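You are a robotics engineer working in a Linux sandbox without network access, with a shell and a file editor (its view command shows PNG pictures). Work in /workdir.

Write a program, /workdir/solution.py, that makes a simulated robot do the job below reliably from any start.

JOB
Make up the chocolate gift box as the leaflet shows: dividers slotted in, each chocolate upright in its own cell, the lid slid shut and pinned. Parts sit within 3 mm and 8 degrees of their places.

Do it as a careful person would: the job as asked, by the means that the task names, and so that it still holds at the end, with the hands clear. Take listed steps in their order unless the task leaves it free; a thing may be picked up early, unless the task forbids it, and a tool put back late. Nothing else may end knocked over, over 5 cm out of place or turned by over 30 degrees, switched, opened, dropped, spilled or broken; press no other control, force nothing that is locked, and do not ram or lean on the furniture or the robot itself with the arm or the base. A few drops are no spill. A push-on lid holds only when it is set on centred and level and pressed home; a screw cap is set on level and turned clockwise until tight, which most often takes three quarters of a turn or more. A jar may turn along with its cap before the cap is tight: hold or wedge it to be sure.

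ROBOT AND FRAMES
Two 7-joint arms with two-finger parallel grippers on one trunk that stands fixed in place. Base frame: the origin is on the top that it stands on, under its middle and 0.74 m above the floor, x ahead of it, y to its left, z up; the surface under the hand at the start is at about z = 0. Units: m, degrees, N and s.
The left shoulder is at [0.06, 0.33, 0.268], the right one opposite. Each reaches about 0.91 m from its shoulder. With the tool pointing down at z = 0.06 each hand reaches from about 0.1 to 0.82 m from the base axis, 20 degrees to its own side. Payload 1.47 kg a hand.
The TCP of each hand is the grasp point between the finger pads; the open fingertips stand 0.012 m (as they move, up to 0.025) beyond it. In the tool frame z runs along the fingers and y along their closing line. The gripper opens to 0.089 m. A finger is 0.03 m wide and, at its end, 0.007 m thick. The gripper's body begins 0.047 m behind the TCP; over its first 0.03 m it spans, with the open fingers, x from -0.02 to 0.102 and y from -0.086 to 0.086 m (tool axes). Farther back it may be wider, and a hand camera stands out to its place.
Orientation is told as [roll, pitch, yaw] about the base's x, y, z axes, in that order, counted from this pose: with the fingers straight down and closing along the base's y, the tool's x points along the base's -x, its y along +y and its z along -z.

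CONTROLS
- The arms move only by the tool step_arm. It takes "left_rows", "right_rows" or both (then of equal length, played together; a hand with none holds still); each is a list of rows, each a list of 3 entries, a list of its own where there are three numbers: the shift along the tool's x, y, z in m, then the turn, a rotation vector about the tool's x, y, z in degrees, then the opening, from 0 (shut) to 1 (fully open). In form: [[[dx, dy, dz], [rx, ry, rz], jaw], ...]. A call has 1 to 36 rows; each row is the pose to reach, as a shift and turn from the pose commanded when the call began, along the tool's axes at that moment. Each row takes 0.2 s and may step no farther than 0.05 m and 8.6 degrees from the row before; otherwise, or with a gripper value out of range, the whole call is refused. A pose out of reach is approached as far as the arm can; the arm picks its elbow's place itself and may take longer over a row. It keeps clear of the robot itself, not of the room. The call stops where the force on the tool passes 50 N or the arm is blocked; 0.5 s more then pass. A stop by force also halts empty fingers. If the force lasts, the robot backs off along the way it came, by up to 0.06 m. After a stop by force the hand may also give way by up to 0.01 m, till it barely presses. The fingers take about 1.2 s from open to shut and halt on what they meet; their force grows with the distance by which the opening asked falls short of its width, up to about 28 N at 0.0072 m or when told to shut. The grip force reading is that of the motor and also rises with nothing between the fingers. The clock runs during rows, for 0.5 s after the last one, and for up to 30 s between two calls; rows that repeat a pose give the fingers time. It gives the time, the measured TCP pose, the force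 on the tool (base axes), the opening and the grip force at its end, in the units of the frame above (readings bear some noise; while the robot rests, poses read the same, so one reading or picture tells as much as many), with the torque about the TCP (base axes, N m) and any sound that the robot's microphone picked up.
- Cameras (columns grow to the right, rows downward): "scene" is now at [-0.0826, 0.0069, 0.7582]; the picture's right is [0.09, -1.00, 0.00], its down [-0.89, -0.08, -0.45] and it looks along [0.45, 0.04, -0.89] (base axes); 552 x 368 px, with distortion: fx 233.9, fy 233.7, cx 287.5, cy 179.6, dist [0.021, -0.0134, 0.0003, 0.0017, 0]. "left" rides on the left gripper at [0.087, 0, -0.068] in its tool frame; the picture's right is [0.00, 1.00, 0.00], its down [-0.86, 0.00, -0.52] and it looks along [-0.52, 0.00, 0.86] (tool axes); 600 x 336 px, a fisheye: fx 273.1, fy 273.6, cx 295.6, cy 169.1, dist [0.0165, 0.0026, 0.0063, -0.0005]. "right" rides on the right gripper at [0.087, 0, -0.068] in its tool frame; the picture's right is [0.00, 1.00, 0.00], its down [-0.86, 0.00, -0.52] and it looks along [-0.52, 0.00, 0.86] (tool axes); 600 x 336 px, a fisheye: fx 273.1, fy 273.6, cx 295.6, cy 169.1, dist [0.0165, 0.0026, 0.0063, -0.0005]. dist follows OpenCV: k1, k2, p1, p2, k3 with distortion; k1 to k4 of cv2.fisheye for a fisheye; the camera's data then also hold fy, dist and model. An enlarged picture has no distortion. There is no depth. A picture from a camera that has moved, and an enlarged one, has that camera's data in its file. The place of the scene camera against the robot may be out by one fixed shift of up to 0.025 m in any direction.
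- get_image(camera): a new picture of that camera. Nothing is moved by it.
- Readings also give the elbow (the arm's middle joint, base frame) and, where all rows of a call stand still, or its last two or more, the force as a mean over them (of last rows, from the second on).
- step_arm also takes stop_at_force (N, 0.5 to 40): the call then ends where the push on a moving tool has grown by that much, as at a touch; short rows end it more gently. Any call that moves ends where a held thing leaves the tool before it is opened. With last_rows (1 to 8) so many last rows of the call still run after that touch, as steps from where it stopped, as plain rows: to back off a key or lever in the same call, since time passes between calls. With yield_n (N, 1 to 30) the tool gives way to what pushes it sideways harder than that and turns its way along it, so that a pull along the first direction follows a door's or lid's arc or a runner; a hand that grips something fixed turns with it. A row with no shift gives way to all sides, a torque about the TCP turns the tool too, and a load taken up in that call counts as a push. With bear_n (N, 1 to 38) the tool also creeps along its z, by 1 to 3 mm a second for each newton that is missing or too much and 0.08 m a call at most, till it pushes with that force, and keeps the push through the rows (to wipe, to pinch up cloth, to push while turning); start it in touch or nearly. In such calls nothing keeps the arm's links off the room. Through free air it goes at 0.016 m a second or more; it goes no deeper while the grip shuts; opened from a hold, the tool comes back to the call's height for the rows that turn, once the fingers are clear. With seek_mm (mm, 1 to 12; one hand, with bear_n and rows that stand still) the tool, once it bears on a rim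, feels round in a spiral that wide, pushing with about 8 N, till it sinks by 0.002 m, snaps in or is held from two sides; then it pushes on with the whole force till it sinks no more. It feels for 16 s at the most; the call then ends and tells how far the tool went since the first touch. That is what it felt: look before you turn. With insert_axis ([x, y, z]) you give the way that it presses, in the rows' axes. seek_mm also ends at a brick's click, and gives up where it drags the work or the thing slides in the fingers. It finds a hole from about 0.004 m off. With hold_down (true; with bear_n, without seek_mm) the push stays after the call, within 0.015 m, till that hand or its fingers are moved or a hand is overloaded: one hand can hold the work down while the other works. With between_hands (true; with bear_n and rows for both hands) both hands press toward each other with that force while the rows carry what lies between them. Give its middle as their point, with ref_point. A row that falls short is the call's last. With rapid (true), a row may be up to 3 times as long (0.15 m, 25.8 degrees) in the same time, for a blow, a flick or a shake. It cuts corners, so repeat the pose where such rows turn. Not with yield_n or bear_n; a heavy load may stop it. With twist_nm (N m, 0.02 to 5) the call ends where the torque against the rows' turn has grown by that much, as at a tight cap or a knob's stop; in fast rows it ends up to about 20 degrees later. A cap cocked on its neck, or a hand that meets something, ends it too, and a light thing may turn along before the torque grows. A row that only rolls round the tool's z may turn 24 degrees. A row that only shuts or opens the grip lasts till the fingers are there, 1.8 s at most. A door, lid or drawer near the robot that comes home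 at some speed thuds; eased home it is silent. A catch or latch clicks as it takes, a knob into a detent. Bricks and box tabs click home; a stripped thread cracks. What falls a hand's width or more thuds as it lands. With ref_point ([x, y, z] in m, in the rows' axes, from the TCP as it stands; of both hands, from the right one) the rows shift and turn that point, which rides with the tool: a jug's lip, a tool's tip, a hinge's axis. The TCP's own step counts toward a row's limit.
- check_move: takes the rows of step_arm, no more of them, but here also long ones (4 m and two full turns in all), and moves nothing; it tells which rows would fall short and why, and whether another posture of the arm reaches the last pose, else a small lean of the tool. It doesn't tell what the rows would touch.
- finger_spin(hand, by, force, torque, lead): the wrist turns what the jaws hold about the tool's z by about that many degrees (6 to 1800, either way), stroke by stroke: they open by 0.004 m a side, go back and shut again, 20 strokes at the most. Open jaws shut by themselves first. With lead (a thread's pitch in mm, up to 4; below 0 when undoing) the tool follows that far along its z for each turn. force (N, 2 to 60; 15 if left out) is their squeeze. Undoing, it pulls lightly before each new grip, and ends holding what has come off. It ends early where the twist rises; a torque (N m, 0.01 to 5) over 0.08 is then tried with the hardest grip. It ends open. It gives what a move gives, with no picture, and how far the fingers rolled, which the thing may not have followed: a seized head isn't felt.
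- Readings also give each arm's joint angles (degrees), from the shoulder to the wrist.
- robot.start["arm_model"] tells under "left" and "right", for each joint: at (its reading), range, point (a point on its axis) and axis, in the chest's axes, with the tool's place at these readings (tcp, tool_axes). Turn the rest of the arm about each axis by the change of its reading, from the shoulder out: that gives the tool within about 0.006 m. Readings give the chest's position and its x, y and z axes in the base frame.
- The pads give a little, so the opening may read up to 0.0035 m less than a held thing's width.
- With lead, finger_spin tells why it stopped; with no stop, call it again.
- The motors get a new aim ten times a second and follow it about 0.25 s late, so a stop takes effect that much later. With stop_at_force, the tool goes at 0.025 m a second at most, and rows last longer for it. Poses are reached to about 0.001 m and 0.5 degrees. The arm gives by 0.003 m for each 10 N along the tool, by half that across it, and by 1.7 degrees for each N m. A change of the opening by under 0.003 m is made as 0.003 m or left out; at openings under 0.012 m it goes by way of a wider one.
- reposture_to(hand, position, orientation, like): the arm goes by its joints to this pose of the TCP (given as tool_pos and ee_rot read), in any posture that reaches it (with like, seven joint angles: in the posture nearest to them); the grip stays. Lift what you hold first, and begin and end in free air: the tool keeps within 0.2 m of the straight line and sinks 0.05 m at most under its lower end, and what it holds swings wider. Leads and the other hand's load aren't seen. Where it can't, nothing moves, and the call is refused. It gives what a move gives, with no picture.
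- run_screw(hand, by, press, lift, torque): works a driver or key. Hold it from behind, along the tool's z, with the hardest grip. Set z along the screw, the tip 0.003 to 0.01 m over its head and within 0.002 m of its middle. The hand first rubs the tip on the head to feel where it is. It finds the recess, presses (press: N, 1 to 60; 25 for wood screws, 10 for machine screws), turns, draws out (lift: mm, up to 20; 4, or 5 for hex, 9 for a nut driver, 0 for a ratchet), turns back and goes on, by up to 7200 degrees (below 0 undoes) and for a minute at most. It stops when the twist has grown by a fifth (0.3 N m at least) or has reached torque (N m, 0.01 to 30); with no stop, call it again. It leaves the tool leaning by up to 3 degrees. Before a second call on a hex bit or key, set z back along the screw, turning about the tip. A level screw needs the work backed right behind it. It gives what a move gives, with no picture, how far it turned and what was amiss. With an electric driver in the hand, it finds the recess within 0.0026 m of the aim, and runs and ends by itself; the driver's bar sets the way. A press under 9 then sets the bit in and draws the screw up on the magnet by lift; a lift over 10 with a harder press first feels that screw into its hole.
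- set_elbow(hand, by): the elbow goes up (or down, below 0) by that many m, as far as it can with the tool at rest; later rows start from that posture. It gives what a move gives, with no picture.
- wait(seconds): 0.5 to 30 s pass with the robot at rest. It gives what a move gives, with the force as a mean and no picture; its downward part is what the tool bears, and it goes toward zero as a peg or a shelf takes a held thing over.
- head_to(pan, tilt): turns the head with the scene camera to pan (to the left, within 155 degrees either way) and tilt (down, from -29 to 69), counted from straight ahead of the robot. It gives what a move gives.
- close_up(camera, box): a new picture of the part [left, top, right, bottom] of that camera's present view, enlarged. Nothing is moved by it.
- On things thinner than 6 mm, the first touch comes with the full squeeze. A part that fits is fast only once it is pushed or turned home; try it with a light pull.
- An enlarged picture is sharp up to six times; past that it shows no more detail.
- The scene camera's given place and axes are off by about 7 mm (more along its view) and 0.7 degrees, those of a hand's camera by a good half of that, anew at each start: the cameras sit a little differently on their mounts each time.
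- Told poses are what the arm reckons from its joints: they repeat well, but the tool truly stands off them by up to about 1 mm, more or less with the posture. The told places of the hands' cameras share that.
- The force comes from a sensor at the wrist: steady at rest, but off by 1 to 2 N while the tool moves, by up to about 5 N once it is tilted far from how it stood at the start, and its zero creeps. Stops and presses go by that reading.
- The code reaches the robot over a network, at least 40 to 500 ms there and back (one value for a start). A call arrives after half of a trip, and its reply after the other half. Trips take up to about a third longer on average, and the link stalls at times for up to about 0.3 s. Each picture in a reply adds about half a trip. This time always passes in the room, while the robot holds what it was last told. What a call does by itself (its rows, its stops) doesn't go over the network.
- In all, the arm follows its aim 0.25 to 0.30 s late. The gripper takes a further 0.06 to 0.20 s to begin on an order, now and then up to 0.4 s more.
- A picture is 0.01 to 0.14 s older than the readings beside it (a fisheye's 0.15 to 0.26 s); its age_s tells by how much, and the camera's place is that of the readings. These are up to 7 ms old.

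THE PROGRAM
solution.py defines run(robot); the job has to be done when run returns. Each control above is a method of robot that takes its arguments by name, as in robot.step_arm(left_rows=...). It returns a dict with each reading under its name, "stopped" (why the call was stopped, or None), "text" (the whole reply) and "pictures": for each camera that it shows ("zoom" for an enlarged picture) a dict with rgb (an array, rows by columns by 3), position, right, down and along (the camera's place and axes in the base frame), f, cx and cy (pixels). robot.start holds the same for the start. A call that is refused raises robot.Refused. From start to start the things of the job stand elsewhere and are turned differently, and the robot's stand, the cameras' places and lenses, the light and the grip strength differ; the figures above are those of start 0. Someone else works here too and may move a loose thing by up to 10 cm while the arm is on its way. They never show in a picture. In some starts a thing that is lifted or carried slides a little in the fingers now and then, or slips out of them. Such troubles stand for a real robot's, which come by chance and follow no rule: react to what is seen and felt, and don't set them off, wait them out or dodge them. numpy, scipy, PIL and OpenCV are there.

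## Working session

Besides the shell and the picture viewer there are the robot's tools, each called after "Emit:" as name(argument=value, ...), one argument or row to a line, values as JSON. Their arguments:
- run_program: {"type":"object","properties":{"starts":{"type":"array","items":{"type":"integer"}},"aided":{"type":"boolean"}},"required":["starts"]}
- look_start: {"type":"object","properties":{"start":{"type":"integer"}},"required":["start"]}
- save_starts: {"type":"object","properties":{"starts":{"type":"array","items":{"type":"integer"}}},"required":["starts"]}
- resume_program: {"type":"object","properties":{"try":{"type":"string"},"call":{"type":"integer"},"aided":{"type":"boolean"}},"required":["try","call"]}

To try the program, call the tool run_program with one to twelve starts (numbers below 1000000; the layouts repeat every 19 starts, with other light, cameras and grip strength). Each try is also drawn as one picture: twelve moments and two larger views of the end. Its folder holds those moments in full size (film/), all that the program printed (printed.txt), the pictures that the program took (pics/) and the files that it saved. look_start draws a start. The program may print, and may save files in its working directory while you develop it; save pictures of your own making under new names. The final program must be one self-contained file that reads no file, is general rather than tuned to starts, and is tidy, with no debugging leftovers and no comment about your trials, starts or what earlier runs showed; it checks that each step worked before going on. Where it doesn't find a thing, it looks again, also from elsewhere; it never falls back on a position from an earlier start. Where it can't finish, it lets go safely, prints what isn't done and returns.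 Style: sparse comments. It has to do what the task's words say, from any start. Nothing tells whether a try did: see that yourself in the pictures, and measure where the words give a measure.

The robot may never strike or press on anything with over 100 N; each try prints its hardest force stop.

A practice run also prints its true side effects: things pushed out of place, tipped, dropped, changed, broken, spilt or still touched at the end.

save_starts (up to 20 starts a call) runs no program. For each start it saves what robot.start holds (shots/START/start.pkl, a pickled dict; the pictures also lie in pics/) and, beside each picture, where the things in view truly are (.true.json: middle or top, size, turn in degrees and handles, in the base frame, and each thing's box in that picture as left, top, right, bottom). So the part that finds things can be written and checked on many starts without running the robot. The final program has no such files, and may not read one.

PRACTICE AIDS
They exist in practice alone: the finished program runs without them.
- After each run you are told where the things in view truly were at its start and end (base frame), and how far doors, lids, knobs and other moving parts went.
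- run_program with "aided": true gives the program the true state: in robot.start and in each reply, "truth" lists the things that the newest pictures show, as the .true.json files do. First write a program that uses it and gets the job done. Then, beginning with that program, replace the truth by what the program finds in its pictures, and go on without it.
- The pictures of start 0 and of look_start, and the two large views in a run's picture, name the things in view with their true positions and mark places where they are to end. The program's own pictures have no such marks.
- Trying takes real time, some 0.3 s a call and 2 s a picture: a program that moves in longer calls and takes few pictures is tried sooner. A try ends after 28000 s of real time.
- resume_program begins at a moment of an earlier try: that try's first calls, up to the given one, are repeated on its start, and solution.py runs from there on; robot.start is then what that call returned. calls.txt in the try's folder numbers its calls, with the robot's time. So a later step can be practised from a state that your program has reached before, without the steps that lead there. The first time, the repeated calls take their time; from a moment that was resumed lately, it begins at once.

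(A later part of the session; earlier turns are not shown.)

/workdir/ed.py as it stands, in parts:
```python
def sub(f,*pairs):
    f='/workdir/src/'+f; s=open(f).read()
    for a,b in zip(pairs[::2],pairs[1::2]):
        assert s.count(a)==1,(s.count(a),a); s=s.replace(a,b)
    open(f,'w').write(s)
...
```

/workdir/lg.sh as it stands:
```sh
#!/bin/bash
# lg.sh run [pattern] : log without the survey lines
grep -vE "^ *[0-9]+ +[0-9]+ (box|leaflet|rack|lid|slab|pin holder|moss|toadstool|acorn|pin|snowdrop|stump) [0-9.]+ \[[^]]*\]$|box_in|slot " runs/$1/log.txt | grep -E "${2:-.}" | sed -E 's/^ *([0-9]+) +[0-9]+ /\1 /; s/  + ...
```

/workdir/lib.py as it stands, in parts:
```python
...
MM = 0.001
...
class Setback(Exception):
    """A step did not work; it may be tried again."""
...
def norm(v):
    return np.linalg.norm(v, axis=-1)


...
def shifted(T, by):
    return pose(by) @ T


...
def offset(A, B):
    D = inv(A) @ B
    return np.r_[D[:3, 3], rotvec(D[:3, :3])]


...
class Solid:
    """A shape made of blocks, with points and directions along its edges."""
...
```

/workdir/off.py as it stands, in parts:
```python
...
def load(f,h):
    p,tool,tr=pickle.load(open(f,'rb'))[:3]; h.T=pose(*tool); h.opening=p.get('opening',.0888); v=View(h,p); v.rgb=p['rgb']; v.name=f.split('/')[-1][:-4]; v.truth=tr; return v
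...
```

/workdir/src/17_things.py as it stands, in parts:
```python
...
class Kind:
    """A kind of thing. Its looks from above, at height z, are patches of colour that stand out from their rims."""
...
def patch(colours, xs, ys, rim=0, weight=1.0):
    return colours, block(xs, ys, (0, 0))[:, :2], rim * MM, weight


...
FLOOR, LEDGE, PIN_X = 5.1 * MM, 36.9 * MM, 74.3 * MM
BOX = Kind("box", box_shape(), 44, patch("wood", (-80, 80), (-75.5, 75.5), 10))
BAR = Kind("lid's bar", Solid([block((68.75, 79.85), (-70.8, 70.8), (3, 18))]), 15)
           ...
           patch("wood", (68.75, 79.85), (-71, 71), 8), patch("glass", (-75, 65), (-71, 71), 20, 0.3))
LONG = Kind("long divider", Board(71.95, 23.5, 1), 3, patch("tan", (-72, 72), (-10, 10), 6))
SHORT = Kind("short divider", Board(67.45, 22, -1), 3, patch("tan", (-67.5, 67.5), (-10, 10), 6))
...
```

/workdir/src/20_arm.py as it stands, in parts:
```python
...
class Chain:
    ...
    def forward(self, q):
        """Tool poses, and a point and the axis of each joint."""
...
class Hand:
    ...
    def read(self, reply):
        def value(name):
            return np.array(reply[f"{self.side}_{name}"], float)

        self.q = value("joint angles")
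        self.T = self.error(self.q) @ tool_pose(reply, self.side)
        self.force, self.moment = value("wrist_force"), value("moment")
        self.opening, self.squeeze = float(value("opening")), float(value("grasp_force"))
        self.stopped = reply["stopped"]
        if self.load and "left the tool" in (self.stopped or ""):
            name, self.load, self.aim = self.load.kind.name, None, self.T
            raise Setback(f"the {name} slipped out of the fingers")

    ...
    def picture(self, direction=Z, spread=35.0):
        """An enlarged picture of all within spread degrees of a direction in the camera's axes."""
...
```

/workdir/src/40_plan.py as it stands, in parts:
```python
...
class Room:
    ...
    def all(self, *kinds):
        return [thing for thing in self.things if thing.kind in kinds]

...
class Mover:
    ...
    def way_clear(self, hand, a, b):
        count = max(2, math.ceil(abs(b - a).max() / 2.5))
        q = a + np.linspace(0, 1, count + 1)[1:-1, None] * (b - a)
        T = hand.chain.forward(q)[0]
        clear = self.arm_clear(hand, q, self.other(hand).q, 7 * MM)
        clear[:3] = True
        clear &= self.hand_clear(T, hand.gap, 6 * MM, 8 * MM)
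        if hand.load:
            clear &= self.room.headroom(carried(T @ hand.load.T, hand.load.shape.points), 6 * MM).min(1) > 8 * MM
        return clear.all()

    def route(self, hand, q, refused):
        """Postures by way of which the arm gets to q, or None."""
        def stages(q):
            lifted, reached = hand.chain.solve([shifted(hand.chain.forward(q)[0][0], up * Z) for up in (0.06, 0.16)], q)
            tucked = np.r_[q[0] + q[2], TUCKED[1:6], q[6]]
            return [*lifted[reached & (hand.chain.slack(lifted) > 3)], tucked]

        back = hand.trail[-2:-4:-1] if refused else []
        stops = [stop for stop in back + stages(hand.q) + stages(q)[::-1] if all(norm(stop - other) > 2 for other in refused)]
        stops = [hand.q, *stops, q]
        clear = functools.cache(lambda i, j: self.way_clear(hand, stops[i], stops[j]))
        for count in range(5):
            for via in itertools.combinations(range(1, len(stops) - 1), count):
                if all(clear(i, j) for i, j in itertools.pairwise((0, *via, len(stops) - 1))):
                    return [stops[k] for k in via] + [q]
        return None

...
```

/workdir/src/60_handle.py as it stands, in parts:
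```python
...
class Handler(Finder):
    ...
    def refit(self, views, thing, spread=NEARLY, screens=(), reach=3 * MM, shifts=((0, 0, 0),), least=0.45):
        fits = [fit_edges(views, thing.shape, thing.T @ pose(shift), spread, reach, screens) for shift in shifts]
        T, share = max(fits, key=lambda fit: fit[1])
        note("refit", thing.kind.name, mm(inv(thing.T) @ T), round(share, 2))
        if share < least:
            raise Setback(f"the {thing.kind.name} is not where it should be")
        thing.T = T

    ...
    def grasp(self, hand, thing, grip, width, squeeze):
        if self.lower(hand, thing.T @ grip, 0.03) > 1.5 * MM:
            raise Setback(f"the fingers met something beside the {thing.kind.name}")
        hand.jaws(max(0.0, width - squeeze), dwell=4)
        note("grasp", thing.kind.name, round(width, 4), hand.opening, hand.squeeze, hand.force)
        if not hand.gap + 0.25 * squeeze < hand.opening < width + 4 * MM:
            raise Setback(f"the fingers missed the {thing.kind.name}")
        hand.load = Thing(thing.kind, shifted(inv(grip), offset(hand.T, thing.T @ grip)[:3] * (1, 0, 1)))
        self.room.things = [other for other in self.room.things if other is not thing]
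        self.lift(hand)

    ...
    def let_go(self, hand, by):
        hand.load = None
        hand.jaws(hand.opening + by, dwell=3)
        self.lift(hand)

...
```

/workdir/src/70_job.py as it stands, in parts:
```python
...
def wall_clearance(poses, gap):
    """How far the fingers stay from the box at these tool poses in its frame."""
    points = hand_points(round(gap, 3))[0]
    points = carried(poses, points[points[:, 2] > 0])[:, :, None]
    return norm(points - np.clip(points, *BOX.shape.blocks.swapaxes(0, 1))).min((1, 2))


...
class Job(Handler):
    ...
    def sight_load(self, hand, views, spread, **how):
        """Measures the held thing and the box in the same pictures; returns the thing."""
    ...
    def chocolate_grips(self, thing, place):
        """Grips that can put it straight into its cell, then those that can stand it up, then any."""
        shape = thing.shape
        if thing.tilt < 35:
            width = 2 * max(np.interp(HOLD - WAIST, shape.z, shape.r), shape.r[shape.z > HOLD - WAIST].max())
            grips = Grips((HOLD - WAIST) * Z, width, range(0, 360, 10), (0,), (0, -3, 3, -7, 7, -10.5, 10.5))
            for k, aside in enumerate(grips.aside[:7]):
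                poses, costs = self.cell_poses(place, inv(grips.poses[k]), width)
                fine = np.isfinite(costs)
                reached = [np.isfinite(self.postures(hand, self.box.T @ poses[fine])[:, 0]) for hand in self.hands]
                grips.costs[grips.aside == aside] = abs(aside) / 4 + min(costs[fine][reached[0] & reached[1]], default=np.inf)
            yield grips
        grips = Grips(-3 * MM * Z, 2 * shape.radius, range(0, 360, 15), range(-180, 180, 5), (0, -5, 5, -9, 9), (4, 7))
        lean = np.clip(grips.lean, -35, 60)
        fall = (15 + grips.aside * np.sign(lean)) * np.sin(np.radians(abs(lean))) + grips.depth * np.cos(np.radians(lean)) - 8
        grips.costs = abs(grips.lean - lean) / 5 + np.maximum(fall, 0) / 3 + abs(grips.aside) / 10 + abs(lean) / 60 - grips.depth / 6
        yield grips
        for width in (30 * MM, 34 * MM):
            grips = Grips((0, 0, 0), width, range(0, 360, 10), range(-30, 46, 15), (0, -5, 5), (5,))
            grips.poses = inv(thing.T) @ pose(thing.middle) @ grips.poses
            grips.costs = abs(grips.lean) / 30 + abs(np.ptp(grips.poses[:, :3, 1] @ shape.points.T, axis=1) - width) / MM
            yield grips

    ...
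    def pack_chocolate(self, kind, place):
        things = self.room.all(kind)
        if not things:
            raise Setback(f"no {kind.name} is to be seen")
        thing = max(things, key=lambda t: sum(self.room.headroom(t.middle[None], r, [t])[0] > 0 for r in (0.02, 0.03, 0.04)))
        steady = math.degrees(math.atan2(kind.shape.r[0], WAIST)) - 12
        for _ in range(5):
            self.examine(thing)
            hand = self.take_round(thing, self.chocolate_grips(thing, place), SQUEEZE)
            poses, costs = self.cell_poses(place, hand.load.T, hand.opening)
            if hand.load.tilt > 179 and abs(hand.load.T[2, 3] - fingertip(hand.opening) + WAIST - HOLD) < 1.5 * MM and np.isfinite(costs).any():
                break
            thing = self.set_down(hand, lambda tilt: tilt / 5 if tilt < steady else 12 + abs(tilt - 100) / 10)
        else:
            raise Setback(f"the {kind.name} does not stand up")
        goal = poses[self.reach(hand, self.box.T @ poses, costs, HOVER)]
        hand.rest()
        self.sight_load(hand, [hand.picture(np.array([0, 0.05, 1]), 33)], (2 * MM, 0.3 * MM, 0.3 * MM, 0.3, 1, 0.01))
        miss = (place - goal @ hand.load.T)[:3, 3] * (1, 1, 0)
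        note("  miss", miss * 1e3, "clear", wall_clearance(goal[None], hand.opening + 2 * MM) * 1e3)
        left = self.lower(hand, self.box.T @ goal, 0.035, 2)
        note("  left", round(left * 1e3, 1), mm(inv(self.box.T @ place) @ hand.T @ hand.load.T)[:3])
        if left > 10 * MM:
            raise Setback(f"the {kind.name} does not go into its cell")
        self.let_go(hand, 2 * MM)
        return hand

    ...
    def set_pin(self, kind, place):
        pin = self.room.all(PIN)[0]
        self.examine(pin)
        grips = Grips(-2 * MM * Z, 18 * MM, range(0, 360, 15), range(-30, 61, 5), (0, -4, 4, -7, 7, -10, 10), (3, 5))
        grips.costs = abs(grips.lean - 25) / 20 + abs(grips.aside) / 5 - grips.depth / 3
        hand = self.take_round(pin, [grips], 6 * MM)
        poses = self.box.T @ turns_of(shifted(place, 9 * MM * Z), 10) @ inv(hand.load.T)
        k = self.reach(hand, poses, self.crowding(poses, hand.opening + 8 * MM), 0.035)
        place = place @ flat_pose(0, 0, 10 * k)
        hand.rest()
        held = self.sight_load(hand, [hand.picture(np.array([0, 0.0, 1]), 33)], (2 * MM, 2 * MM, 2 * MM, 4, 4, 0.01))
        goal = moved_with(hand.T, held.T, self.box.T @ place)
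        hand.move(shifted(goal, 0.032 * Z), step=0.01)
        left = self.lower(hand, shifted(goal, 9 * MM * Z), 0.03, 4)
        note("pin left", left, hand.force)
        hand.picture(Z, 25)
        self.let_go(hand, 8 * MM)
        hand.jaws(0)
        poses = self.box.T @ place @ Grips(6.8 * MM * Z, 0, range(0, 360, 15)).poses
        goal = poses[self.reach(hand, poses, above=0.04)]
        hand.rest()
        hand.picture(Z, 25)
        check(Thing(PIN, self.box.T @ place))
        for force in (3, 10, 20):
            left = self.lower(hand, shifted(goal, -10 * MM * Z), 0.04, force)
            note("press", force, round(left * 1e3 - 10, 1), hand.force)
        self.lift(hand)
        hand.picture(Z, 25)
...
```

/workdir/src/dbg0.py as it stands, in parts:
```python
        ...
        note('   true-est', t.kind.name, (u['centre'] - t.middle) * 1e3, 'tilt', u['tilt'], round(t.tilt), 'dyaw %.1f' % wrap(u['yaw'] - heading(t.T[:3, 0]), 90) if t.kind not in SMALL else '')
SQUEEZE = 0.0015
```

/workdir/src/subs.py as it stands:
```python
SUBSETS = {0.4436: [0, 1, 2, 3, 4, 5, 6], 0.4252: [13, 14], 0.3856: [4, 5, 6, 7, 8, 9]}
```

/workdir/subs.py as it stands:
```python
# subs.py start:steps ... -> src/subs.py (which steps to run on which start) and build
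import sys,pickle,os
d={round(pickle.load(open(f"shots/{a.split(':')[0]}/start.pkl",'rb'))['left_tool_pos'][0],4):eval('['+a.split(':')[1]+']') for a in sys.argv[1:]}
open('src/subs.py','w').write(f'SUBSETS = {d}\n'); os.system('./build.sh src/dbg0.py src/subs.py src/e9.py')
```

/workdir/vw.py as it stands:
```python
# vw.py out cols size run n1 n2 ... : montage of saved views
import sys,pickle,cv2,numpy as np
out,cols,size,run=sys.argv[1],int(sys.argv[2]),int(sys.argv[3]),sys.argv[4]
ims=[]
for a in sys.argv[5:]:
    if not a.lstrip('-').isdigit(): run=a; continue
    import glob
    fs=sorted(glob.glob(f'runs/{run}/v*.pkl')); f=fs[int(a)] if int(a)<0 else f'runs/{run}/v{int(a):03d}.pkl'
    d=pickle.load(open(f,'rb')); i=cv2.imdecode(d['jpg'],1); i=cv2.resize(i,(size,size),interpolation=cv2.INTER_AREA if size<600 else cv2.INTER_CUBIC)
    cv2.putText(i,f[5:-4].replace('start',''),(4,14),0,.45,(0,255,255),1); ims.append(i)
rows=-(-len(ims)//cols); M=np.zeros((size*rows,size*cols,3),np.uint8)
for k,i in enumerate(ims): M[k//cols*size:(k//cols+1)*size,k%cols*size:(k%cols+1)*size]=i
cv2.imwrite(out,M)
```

Emit:
run_program(
  starts=[0,3,5],
  aided=true,
)

```text
start 0: the program ran to its end; ended at 685 s after 385 calls; force stops 0; side effects: none; picture: runs/016_start0/film.png
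truly, at the start (base frame, m): wooden chocolate box middle [0.369, 0.066, 0.023], turned -88.0 degrees; long divider middle [0.277, -0.309, 0.019], turned -112.0 degrees; long divider middle [0.315, -0.325, 0.019], turned -112.0 degrees; short divider middle [0.354, -0.341, 0.019], turned -112.0 degrees; short divider middle [0.393, -0.357, 0.019], turned -112.0 degrees; moss chocolate middle [0.476, 0.228, 0.013], turned -78.0 degrees; toadstool chocolate middle [0.429, 0.286, 0.026], turned -76.0 degrees; stump chocolate middle [0.292, 0.454, 0.012], turned 117.0 degrees; snowdrop chocolate middle [0.225, 0.079, 0.014], turned -142.0 degrees; acorn chocolate middle [0.408, 0.434, 0.015], turned 129.0 degrees; moss chocolate middle [0.368, 0.498, 0.013], turned -100.0 degrees; toadstool chocolate middle [0.257, 0.186, 0.014], turned -157.0 degrees; stump chocolate middle [0.185, 0.134, 0.012], turned -9.0 degrees; snowdrop chocolate middle [0.212, -0.068, 0.014], turned 24.0 degrees; sliding lid middle [0.338, -0.13, 0.009], turned -96.0 degrees; toadstool lock pin middle [0.114, 0.201, 0.006], turned 9.0 degrees
truly, at the end (base frame, m): wooden chocolate box middle [0.363, 0.066, 0.023], turned -88.0 degrees; long divider middle [0.385, 0.067, 0.015], turned -88.0 degrees; long divider middle [0.341, 0.065, 0.015], turned -88.0 degrees; short divider middle [0.363, 0.042, 0.015], turned 2.0 degrees; short divider middle [0.362, 0.09, 0.015], turned 2.0 degrees; moss chocolate middle [0.476, 0.228, 0.013], turned -78.0 degrees; toadstool chocolate middle [0.429, 0.287, 0.026], turned -76.0 degrees; stump chocolate middle [0.407, 0.068, 0.017], turned 89.0 degrees; snowdrop chocolate middle [0.225, 0.079, 0.014], turned -142.0 degrees; acorn chocolate middle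 [0.408, 0.434, 0.015], turned 129.0 degrees; moss chocolate middle [0.368, 0.498, 0.013], turned -100.0 degrees; toadstool chocolate middle [0.257, 0.186, 0.014], turned -157.0 degrees; stump chocolate middle [0.382, 0.27, 0.026], turned 154.0 degrees; snowdrop chocolate middle [0.409, 0.023, 0.019], turned 101.0 degrees; sliding lid middle [0.338, -0.13, 0.009], turned -96.0 degrees; toadstool lock pin middle [0.114, 0.201, 0.006], turned 9.0 degrees

start 3: the program ran to its end; ended at 271 s after 143 calls; force stops 0; side effects: none; picture: runs/016_start3/film.png
truly, at the start (base frame, m): wooden chocolate box middle [0.348, 0.058, 0.023], turned -93.0 degrees; long divider middle [0.334, -0.328, 0.019], turned -84.0 degrees; long divider middle [0.376, -0.324, 0.019], turned -84.0 degrees; short divider middle [0.417, -0.319, 0.019], turned -84.0 degrees; short divider middle [0.459, -0.315, 0.019], turned -84.0 degrees; moss chocolate middle [0.459, 0.245, 0.013], turned 46.0 degrees; toadstool chocolate middle [0.326, 0.334, 0.026], turned -143.0 degrees; stump chocolate middle [0.303, 0.213, 0.024], turned 161.0 degrees; snowdrop chocolate middle [0.456, 0.178, 0.014], turned -13.0 degrees; acorn chocolate middle [0.461, 0.084, 0.015], turned 84.0 degrees; moss chocolate middle [0.145, 0.262, 0.013], turned -113.0 degrees; toadstool chocolate middle [0.266, 0.432, 0.014], turned -133.0 degrees; stump chocolate middle [0.232, 0.386, 0.012], turned -179.0 degrees; snowdrop chocolate middle [0.225, 0.129, 0.014], turned 134.0 degrees; sliding lid middle [0.293, -0.131, 0.009], turned -84.0 degrees; toadstool lock pin middle [0.461, 0.309, 0.007], turned -9.0 degrees
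truly, at the end (base frame, m): wooden chocolate box middle [0.348, 0.06, 0.023], turned -93.0 degrees; long divider middle [0.334, -0.328, 0.019], turned -84.0 degrees; long divider middle [0.376, -0.324, 0.019], turned -84.0 degrees; short divider middle [0.417, -0.319, 0.019], turned -84.0 degrees; short divider middle [0.459, -0.315, 0.019], turned -84.0 degrees; moss chocolate middle [0.459, 0.245, 0.013], turned 46.0 degrees; toadstool chocolate middle [0.326, 0.334, 0.026], turned -143.0 degrees; stump chocolate middle [0.303, 0.213, 0.024], turned 161.0 degrees; snowdrop chocolate middle [0.456, 0.178, 0.014], turned -13.0 degrees; acorn chocolate middle [0.461, 0.084, 0.015], turned 84.0 degrees; moss chocolate middle [0.145, 0.262, 0.013], turned -113.0 degrees; toadstool chocolate middle [0.266, 0.432, 0.014], turned -133.0 degrees; stump chocolate middle [0.232, 0.386, 0.012], turned -179.0 degrees; snowdrop chocolate middle [0.225, 0.129, 0.014], turned 134.0 degrees; sliding lid middle [0.349, 0.058, 0.046], turned -93.0 degrees; toadstool lock pin middle [0.275, -0.083, 0.007], turned -55.0 degrees

start 5: the program ran to its end; ended at 808 s after 424 calls; force stops 0; side effects: none; picture: runs/016_start5/film.png
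truly, at the start (base frame, m): wooden chocolate box middle [0.283, -0.075, 0.023], turned -85.0 degrees; long divider middle [0.364, -0.492, 0.019], turned -65.0 degrees; long divider middle [0.402, -0.474, 0.019], turned -65.0 degrees; short divider middle [0.44, -0.457, 0.019], turned -65.0 degrees; short divider middle [0.478, -0.439, 0.019], turned -65.0 degrees; moss chocolate middle [0.399, 0.242, 0.013], turned -108.0 degrees; toadstool chocolate middle [0.41, 0.18, 0.014], turned -115.0 degrees; stump chocolate middle [0.187, 0.19, 0.012], turned -107.0 degrees; snowdrop chocolate middle [0.403, 0.019, 0.011], turned 48.0 degrees; acorn chocolate middle [0.157, -0.028, 0.015], turned 146.0 degrees; moss chocolate middle [0.355, 0.191, 0.025], turned -36.0 degrees; toadstool chocolate middle [0.347, 0.364, 0.014], turned -169.0 degrees; stump chocolate middle [0.407, -0.172, 0.012], turned 124.0 degrees; snowdrop chocolate middle [0.151, -0.186, 0.014], turned -172.0 degrees; sliding lid middle [0.295, -0.26, 0.009], turned -93.0 degrees; toadstool lock pin middle [0.117, 0.223, 0.006], turned -79.0 degrees
truly, at the end (base frame, m): wooden chocolate box middle [0.283, -0.075, 0.023], turned -85.0 degrees; long divider middle [0.364, -0.492, 0.019], turned -65.0 degrees; long divider middle [0.402, -0.474, 0.019], turned -65.0 degrees; short divider middle [0.44, -0.457, 0.019], turned -65.0 degrees; short divider middle [0.478, -0.439, 0.019], turned -65.0 degrees; moss chocolate middle [0.449, 0.051, 0.014], turned -73.0 degrees; toadstool chocolate middle [0.41, 0.18, 0.014], turned -115.0 degrees; stump chocolate middle [0.187, 0.19, 0.012], turned -107.0 degrees; snowdrop chocolate middle [0.331, -0.117, 0.019], turned -67.0 degrees; acorn chocolate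 middle [0.283, -0.076, 0.02], turned -164.0 degrees; moss chocolate middle [0.287, -0.122, 0.018], turned -57.0 degrees; toadstool chocolate middle [0.269, 0.034, 0.014], turned -40.0 degrees; stump chocolate middle [0.327, -0.072, 0.017], turned 170.0 degrees; snowdrop chocolate middle [0.277, -0.03, 0.019], turned 16.0 degrees; sliding lid middle [0.295, -0.26, 0.009], turned -93.0 degrees; toadstool lock pin middle [0.117, 0.223, 0.006], turned -79.0 degrees
```

```bash
cd /workdir && ./lg.sh 016_start0 'cal|STEP|rel|down|CHECK|SETB|approach|grasp|left|miss|REFUS|CRASH' 130 | head -90
```

```text
74 cal left [ 2.11 -0.95 -1.25 -0.36 -0.04 0.02] [-0. -0.01 -0.02 0.13 0. -0.13 -0.01] [369.37 66.66 -88.01] worst 1.9
115 cal right [ 0.11 1.3 4.75 0.13 0.07 -0.16] [-0. 0.02 -0.01 -0.1 -0.03 0.11 -0.04] [368.91 66.65 -87.88] worst 1.7
115 STEP long divider [ 0. 22.]
132 approach long divider right 180.0 -10.0 0.0 -2.0 cost 5.3
139 grasp long divider 0.003 0.0027 24.5 [-0.2 0. 0.5]
144 rel [ 0.14 0.31 65.41 -0.27 0.02 -0.07]
147 rel [ 0.41 0.28 43.64 -0.28 -0.05 -0.12]
152 down 0
152 rel [ 0.45 -0.37 30.95 -0.28 0.03 -0.03]
158 down 1
158 rel [ 0.35 -0.35 30.81 0.25 0.04 0.02]
166 down 2
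166 rel [ 0.66 -0.09 0.6 -0.42 -0.01 0.02]
181 CHECK long divider [-0.36 0.1 0.48 0.02 -0.01 0.07] 0.86
181 STEP long divider [ 0. -22.]
192 approach long divider right 180.0 0.0 0.0 0.0 cost 0.0
199 grasp long divider 0.003 0.0027 25.2 [-0.1 -0.1 0.1]
204 rel [-0.91 0.23 65.41 0.15 -0.07 0.12]
207 rel [ 0.11 0.37 43.12 0.13 -0.14 0.09]
217 down 0
217 rel [ 0.5 -0.34 0.46 0.16 -0.03 -0.04]
231 CHECK long divider [-0.68 0.32 1.04 -0.21 0.27 0.17] 0.85
231 STEP short divider [-23.5 0. ]
241 approach short divider right 180.0 0.0 0.0 0.0 cost 0.0
248 grasp short divider 0.003 0.0027 24.7 [-0.1 0.2 0.5]
253 rel [-0.51 0.46 65.32 0.14 0.08 -0.34]
256 rel [-0.57 0.14 43.39 0.15 -0.02 0.2 ]
261 down 0
261 rel [-0.23 -0.02 32.34 0.27 -0.11 0.19]
272 down 1
272 rel [-0.65 -0.3 1.16 -0.04 -0.02 0.04]
287 CHECK short divider [-0.02 0.33 0.17 0.04 -0.03 -0.01] 0.91
287 STEP short divider [23.5 0. ]
296 approach short divider right 0.0 0.0 0.0 0.0 cost 0.0
303 grasp short divider 0.003 0.0027 25.4 [-0.2 -0.1 0.3]
308 rel [ 0. 0.34 65.1 -0.09 -0.18 0.01]
311 rel [-0.14 -0.59 42.72 -0.09 -0.16 -0.01]
320 down 0
320 rel [-3.97 -0.59 3. -0.61 -0.32 -0.05]
327 down 1
327 rel [-6.96 -0.15 2.93 -0.62 -0.32 -0.06]
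330 down 2
330 rel [-2.23 0.69 2.37 -0.45 0.17 0.46]
336 down 3
336 rel [-0.62 0.85 1.49 -0.32 0.19 0.26]
351 CHECK short divider [ 0.25 -0.09 -0.32 0.24 -0.15 0.28] 0.84
351 STEP toadstool [-47. 44.]
368 approach toadstool left 210.0 0.0 10.5 0.0 cost 6.5
374 grasp toadstool 0.0279 0.0267 0.1 [0.7 0.4 0.5]
374 SETBACK the fingers missed the toadstool
412 STEP toadstool [-47. 44.]
432 approach toadstool left 170.0 0.0 -10.5 0.0 cost 6.5
438 grasp toadstool 0.0279 0.0265 0.2 [ 0.6 -0.1 0. ]
438 SETBACK the fingers missed the toadstool
475 STEP toadstool [-47. 44.]
490 approach toadstool left 50.0 0.0 -10.5 0.0 cost 6.5
496 grasp toadstool 0.0279 0.0267 0.0 [ 0.6 -0.3 0.2]
496 SETBACK the fingers missed the toadstool
531 STEP snowdrop [47. 44.]
549 approach snowdrop right 240.0 0.0 -10.5 0.0 cost 6.5
555 grasp snowdrop 0.028 0.0275 2.1 [0. 0.3 0.4]
560 miss [ 0.42 -0.17 -0. ] clear [1.62]
565 left 0.0 [-0.46 0.43 11.18]
578 CHECK snowdrop [-2.12 1.48 -0.07 0.24 -0.08 -0. ] 0.7
578 STEP stump [ 0. 44.]
595 approach stump left 110.0 0.0 0.0 0.0 cost 0.0
602 grasp stump 0.0278 0.0267 0.7 [ 0.7 -0.1 0.5]
602 SETBACK the fingers missed the stump
636 STEP stump [ 0. 44.]
657 approach stump left 210.0 0.0 0.0 0.0 cost 0.0
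663 grasp stump 0.0278 0.0273 2.4 [ 0.7 -0.1 0.5]
668 miss [ 0.19 0.28 -0. ] clear [5.72]
673 left 0.0 [-0.42 -0.36 10.99]
685 CHECK stump [-0.6 1.24 -0.22 -0.36 0.17 -0. ] 0.57
```

```bash
cd /workdir && ./lg.sh 016_start3 . 140
```

```text
0 /workdir/runs/016_start3 [0.4252, 0.4473, 0.267]
84 cal left [-2. -1.66 -1.61 -0.23 0.1 -0.1 ] [ 0. 0.08 0.07 -0.05 -0.01 0.03 0.03] [347.84 57.88 -92.82] worst 1.9
128 cal right [5.81 0.72 0.71 0.44 0.29 0.12] [ 0. -0.07 -0.06 0.03 0.08 0.03 0. ] [348.23 57.01 -92.87] worst 1.2
128 STEP lid [0. 0.]
138 refit lid [-0.19 0.09 0.06 0.06 -0.05 0.31] 0.95
145 approach lid right 90.0 0.0 0.0 0.0 cost 0.0
145 refit lid [ 0.32 -0.18 -0.02 -0.18 0. 0. ] 0.97
152 grasp lid 0.0111 0.0115 27.0 [0. 0.1 0.2]
157 refit lid [ 0.59 0.43 0.41 0.02 0.09 -0.15] 0.99
157 refit box [ 0.08 -0. 0.23 0.05 -0.01 -0.05] 0.76
157 true-est lid [-0.22 0.63 0.13] tilt 0 0 dyaw -0.0
164 stop step_arm 81 stopped in row 3 (right hand): touch
164 lid down 0.0015699521237641512 [-0.1 -0.2 -1.2] [-0.03 -0.02 0. ]
166 lid 0.14 [-0.2 -0.1 -0.3] [0.08 0.05 0.03] [138.99 0.17 2.29 -0.05 -1.95 0.05]
166 true-est lid [-0.17 0.75 0.5 ] tilt 2 2 dyaw -0.1
166 true-est box [-0.2 1.07 -0.13] tilt 0 0 dyaw -0.1
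169 lid 0.125 [ 0. -0.1 -1. ] [-0.04 -0.01 -0.01] [124.7 0.42 1.17 -0.06 -0.95 -0.05]
169 true-est lid [-0.14 0.65 -0.35] tilt 1 1 dyaw -0.0
169 true-est box [-0.2 1.07 -0.13] tilt 0 0 dyaw -0.1
172 lid 0.1 [-0.2 -0.1 -0.9] [-0.03 -0.04 -0.01] [99.24 0.03 0.53 0.04 0.25 0.05]
172 true-est lid [-0.02 0.4 -0.67] tilt 0 0 dyaw -0.1
172 true-est box [-0.2 1.07 -0.13] tilt 0 0 dyaw -0.1
176 lid 0.06 [ 0. -0.2 -1. ] [-0.02 -0.01 0. ] [59.31 0.35 0.97 0.04 0.24 0.05]
176 true-est lid [-0.38 0.53 -0.09] tilt 0 0 dyaw -0.1
176 true-est box [-0.2 1.07 -0.13] tilt 0 0 dyaw -0.1
180 lid 0.02 [ 0.1 -0.1 -1.1] [-0.04 0.02 0. ] [19.31 -0.04 0.6 0.04 0.24 0.05]
180 true-est lid [-0.03 0.56 -0.72] tilt 0 0 dyaw -0.1
180 true-est box [-0.2 1.07 -0.13] tilt 0 0 dyaw -0.1
183 lid -0.002 [-0.3 -0.7 -1.1] [-0.05 -0.01 0. ] [-1.88 0.35 1.09 -0.05 0.13 0.05]
183 true-est lid [-0.52 0.4 -0.21] tilt 0 0 dyaw -0.1
183 true-est box [-0.2 2.07 -0.13] tilt 0 0 dyaw -0.1
199 refit box [-1.63 -0.07 0.1 0.02 -0.19 0.05] 0.62
199 STEP pin [74.3 0. ]
213 inspect pin [458.06 292.55 10.34] tilt 73 share 0.96 lead 0.95
220 approach pin left 180.0 60.0 0.0 5.0 cost 0.1
220 refit pin [ 0.74 -0.2 -0.62 -0.23 -0.22 -0. ] 0.77
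220 true-est pin [-0.99 0.97 1.56] tilt 78 73 
227 grasp pin 0.0179 0.0185 15.3 [-0.1 0.2 0.2]
234 refit pin [ 0.54 -0.27 0.37 0.39 0.04 0. ] 0.85
234 refit box [-0.51 0.16 0.49 -0.22 -0.55 0.41] 0.63
234 true-est pin [0.4 1.1 0.58] tilt 6 1 
238 stop step_arm 123 stopped in row 4 (left hand): touch
238 pin left 0.01741764455051116 [0. 0.4 0.5]
248 true-est pin [-70.38 -68.49 -45.28] tilt 78 1 
253 press 3 -10.0 [ 0.2 -0.2 -0.1]
254 press 10 -10.0 [ 0.2 0. -0.2]
255 press 20 -10.0 [ 0.2 -0.3 -0.2]
257 true-est pin [-70.38 -68.49 -45.28] tilt 78 1 
270 refit box [-0.48 -0.6 -0.67 0.17 0.73 -0.4 ] 0.61
270 end
```

```bash
cd /workdir && ./lg.sh 016_start5 'STEP|CHECK|SETB|approach|grasp|left [0-9]|miss|REFUS|CRASH|set down|stop' 110 | head -70; ./lg.sh 016_start0 . | awk '$1>=311 && $1<=336' | grep -v true-est
```

```text
137 STEP toadstool [-47. 44.]
164 approach toadstool left 190.0 0.0 -10.5 0.0 cost 6.5
170 grasp toadstool 0.0279 0.0269 0.1 [ 0. -0.4 0.2]
176 SETBACK the toadstool is not where it should be
187 set down [420.32 324.96 12.72] tilt 0 drop 0.7
236 STEP toadstool [-47. 44.]
254 approach toadstool left 190.0 0.0 -10.5 0.0 cost 6.5
260 grasp toadstool 0.0279 0.0264 0.0 [0.1 0.1 0.3]
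260 SETBACK the fingers missed the toadstool
299 STEP toadstool [-47. 44.]
316 approach toadstool left 190.0 0.0 -10.5 0.0 cost 6.5
323 grasp toadstool 0.0279 0.0264 0.6 [-0.4 -0.4 0. ]
323 SETBACK the fingers missed the toadstool
364 STEP snowdrop [47. 44.]
384 approach snowdrop left 180.0 95.0 -5.0 4.0 cost 8.7
390 grasp snowdrop 0.028 0.0272 0.8 [-0.4 0.1 -0.1]
404 set down [420.09 383.46 17.55] tilt 30 drop 0.1
425 approach snowdrop left 190.0 0.0 -10.5 0.0 cost 6.5
432 grasp snowdrop 0.0281 0.0272 0.7 [-0.2 0. 0.2]
440 miss [ 0.02 -0.22 -0. ] clear [1.21]
445 left 0.0 [-0.48 0.48 11.42]
460 CHECK snowdrop [-0.76 0.33 -0.02 -0.1 -0.06 0. ] 0.64
460 STEP stump [ 0. 44.]
483 approach stump right 140.0 0.0 0.0 0.0 cost 0.0
490 grasp stump 0.0278 0.0272 1.2 [0.1 0.1 0. ]
494 miss [-0.49 0.56 -0. ] clear [5.05]
499 left 0.0 [ 1.16 -0.3 10.94]
513 CHECK stump [ 0.85 -0.64 -0.31 -0.72 -0.71 0. ] 0.58
513 STEP snowdrop [-47. 0.]
531 REFUSED reposture_to it found no way there; nothing moved left [ 0.16 -0.18 0.08] [ 78.97 20.39 0. 115.7 -
531 REFUSED reposture_to it found no way there; nothing moved left [ 0.16 -0.18 0.08] [ 79.05 20.13 0. 116.11 
531 REFUSED reposture_to it found no way there; nothing moved left [ 0.16 -0.18 0.08] [ 79.16 19.88 0. 116.48 
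531 REFUSED reposture_to it found no way there; nothing moved left [ 0.16 -0.18 0.08] [ 79.3 19.67 0. 116.8 -0
531 REFUSED reposture_to it found no way there; nothing moved left [ 0.15 -0.18 0.08] [ 79.47 19.5 0. 117.06 -
531 REFUSED reposture_to it found no way there; nothing moved left [ 0.15 -0.18 0.08] [ 79.65 19.37 0. 117.25 
531 REFUSED reposture_to it found no way there; nothing moved left [ 0.15 -0.18 0.08] [ 79.85 19.29 0. 117.36 
531 REFUSED reposture_to it found no way there; nothing moved left [ 0.16 -0.18 0.08] [ 78.97 20.38 0. 115.73 
531 REFUSED reposture_to it found no way there; nothing moved left [ 0.16 -0.18 0.08] [ 79.05 20.11 0. 116.13 
531 REFUSED reposture_to it found no way there; nothing moved left [ 0.16 -0.18 0.08] [ 79.17 19.87 0. 116.5 -
543 approach snowdrop right 15.0 15.0 0.0 4.0 cost -0.4
550 grasp snowdrop 0.0282 0.0272 1.5 [ 0.1 0.2 -0.1]
558 set down [ 140. -155.05 11.86] tilt 0 drop -0.2
580 approach snowdrop right 240.0 0.0 -7.0 0.0 cost 1.8
586 grasp snowdrop 0.028 0.0272 1.7 [0. 0.2 0. ]
593 miss [-0.25 0.32 -0. ] clear [8.05]
598 left 0.0 [ 0.62 -1.04 11.48]
613 CHECK snowdrop [ 1.09 -1.33 0.11 0.17 0.08 -0. ] 0.65
613 STEP moss [47. 0.]
637 approach moss left 80.0 0.0 0.0 0.0 cost 0.0
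643 grasp moss 0.0282 0.0281 2.0 [-0.2 -0.1 0.4]
649 SETBACK the moss is not where it should be
659 set down [420.4 285.43 12.36] tilt 0 drop 0.3
705 STEP moss [47. 0.]
723 approach moss left 110.0 0.0 0.0 0.0 cost 0.0
730 grasp moss 0.0281 0.0281 3.3 [-0.7 -0.1 0.6]
735 miss [ 0.01 -0.34 -0. ] clear [5.47]
741 left 0.0 [-0.42 0.31 11.01]
756 CHECK moss [-0.15 0.25 -0.04 -0.07 -0.13 -0. ] 1.0
756 STEP acorn [0. 0.]
756 REFUSED reposture_to it found no way there; nothing moved left [ 0.16 -0.09 0.11] [ 79.31 20.01 0. 109.97 
775 approach acorn left 130.0 0.0 0.0 0.0 cost 0.0
782 grasp acorn 0.0289 0.0287 3.5 [-0.9 -0.3 0.6]
787 miss [ 0.58 -0.19 -0. ] clear [20.74]
793 left 0.0 [-0.52 -0.43 11.4 ]
807 CHECK acorn [ 0.15 -0.04 -0.07 -0.33 0.32 -0. ] 0.84
311 refit short divider [ 0.41 -0.14 0.06 0. 0.01 -0. ] 1.0
311 refit box [ 0.02 -0.05 0.11 -0.01 -0. 0.01] 0.91
311 rel [-0.14 -0.59 42.72 -0.09 -0.16 -0.01]
320 stop step_arm 174 stopped in row 36 (right hand): touch
320 down 0
320 refit short divider [-4. 0.2 -0.01 -0.01 -0. -0.05] 1.0
320 refit box [ 0.46 -0.11 -0.66 0.16 -0.52 -0.01] 0.97
320 rel [-3.97 -0.59 3. -0.61 -0.32 -0.05]
327 stop step_arm 177 stopped in row 5 (right hand): touch
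327 down 1
327 refit short divider [-3. 0.07 -0.01 -0. -0. -0.01] 1.0
327 refit box [-0.06 0.1 0.04 -0. -0. 0. ] 0.96
327 rel [-6.96 -0.15 2.93 -0.62 -0.32 -0.06]
330 stop step_arm 180 stopped in row 6 (right hand): touch
330 down 2
330 refit short divider [-2. -0.17 -0.02 0.01 -0. 0.04] 0.87
330 refit box [-1.04 0.59 0.99 -0.1 -0.33 -0.48] 0.6
330 rel [-2.23 0.69 2.37 -0.45 0.17 0.46]
336 stop step_arm 183 stopped in row 4 (right hand): touch
336 down 3
336 refit short divider [ 1.37 -0.14 0.04 0. 0.03 -0.01] 0.88
336 refit box [ 0.3 -0.74 0.31 0.01 0.02 0.39] 0.65
336 rel [-0.62 0.85 1.49 -0.32 0.19 0.26]
```

```bash
cd /workdir && ./lg.sh 016_start5 . | awk '($1>=160 && $1<=187) || ($1>=637 && $1<=659)'; cat > vt.py <<'EOF'
# vt.py run t1 t2 : numbers of the views taken between two robot times
import sys,glob,pickle
run=sys.argv[1]; calls=[l.split() for l in open(f'runs/{run}/calls.txt') if 'close_up' in l]
print([(k,float(c[1])) for k,c in enumerate(calls) if float(sys.argv[2])<=float(c[1])<=float(sys.argv[3])])
EOF
python3 vt.py 016_start5 170 180; python3 vt.py 016_start5 640 650; python3 vt.py 016_start3 200 260;  python3 vt.py 016_start0 555 580
```

```text
164 approach toadstool left 190.0 0.0 -10.5 0.0 cost 6.5
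164 refit toadstool [-0.53 -0.13 -0.55 -0.07 0.25 -0. ] 0.96
164 true-est toadstool [ 0.12 -0.84 0.65] tilt 0 0 
170 grasp toadstool 0.0279 0.0269 0.1 [ 0. -0.4 0.2]
176 refit toadstool [ 2.72 -0.04 -0.07 -0. -0.01 -0. ] 0.16
176 SETBACK the toadstool is not where it should be
187 set down [420.32 324.96 12.72] tilt 0 drop 0.7
637 approach moss left 80.0 0.0 0.0 0.0 cost 0.0
637 refit moss [-0.01 0.18 0.02 0.09 0.02 -0. ] 1.0
637 true-est moss [-0.09 -1.23 -0.26] tilt 0 0 
643 grasp moss 0.0282 0.0281 2.0 [-0.2 -0.1 0.4]
649 refit moss [-0.02 0.03 0.04 -0. -0.01 -0. ] 0.11
649 SETBACK the moss is not where it should be
659 set down [420.4 285.43 12.36] tilt 0 drop 0.3
[(23, 176.4)]
[(72, 648.9)]
[(32, 207.1), (33, 213.8), (34, 220.3), (35, 234.7), (36, 238.5), (37, 247.8), (38, 257.1)]
[(81, 560.4), (82, 572.0), (83, 578.3)]
```

```bash
cd /workdir && python3 vw.py tmp/a.png 4 350 016_start5 23 72 016_start0 81 82 016_start3 32 34 35 36
```

```text
(no output)
```

View /workdir/tmp/a.png

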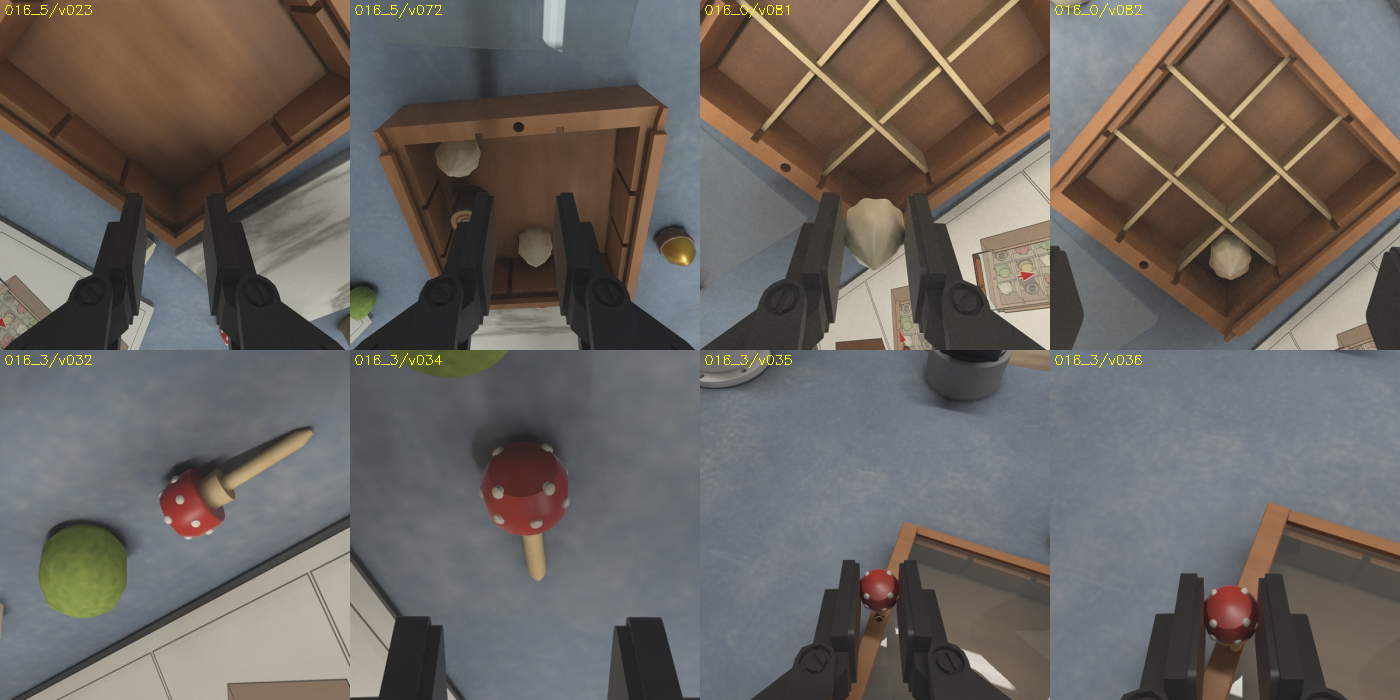

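```bash
cd /workdir
cat > tmp/e.py <<'EOF'
import sys; sys.path.insert(0,'/workdir')
from ed import *
sub('20_arm.py','''        if self.load and "left the tool" in (self.stopped or ""):''','''        if self.load and ("left the tool" in (self.stopped or "") or self.opening < self.gap + 0.7 * MM):''')
sub('40_plan.py','''        clear[:3] = True
''','''        clear[:3] = True
        start, end = hand.chain.forward([a, b])[0][:, :3, 3]
        clear &= norm(T[:, None, :3, 3] - np.linspace(start, end)).min(1) < 0.17
        clear &= T[:, 2, 3] > min(start[2], end[2]) - 0.04
''','''        stops = [stop for stop in back + stages(hand.q) + stages(q)[::-1] if all(norm(stop - other) > 2 for other in refused)]
''','''        out, into = stages(hand.q), stages(q)[::-1]
        stops = [stop for stop in (*back, *out, (out[-1] + into[0]) / 2, *into) if all(norm(stop - other) > 2 for other in refused)]
''','for count in range(5):','for count in range(6):')
sub('60_handle.py','''        T, share = max(fits, key=lambda fit: fit[1])
''','''        T, share = max(fits, key=lambda fit: fit[1] - 10 * norm(offset(thing.T, fit[0])[:3]))
''','hand.gap + 0.25 * squeeze < hand.opening','hand.gap + 1.2 * MM < hand.opening')
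sub('17_things.py','''LONG = Kind''','''SHUT_BOX = Kind("box", Solid([*BOX.shape.blocks, *BAR.shape.blocks + LEDGE * Z]), 44,
                patch("wood brown cream pale", (-80, 80), (-75.5, 75.5), 10))
LONG = Kind''')
sub('70_job.py','''        self.sight_load(hand, [hand.picture(np.array([0, 0.05, 1]), 33)], (2 * MM, 0.3 * MM, 0.3 * MM, 0.3, 1, 0.01))
        miss = (place - goal @ hand.load.T)[:3, 3] * (1, 1, 0)
''','''        self.sight_load(hand, [hand.picture(np.array([0, 0.05, 1]), 33)], (2 * MM, 2 * MM, 0.7 * MM, 2, 2, 0.01))
        miss = (place - goal @ hand.load.T)[:3, 3] * (1, 1, 0)
        goals = np.array([shifted(goal, share * miss) for share in np.linspace(1, 0, 6)])
        goal = goals[np.minimum(wall_clearance(goals, hand.opening + 2 * MM), 0.3 * MM).argmax()]
''','range(-30, 61, 5), (0, -4, 4, -7, 7, -10, 10), (3, 5))','range(-35, 21, 5), (0, -4, 4, -7, 7, -10, 10), (3, 5))',
'abs(grips.lean - 25) / 20','abs(grips.lean) / 30',
'place), SQUEEZE)','place), SQUEEZE[len(self.done) % 3])',
'''        hand.picture(Z, 25)
        self.let_go(hand, 8 * MM)
''','''        hand.picture(Z, 25)
        if left > 6 * MM:
            raise Setback("the pin does not go into its hole")
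        self.let_go(hand, 8 * MM)
''')
sub('dbg0.py','SQUEEZE = 0.0015','SQUEEZE = 0.0032, 0.005, 0.012')
EOF
python3 tmp/e.py; python3 subs.py
```

```text
1674 solution.py
```

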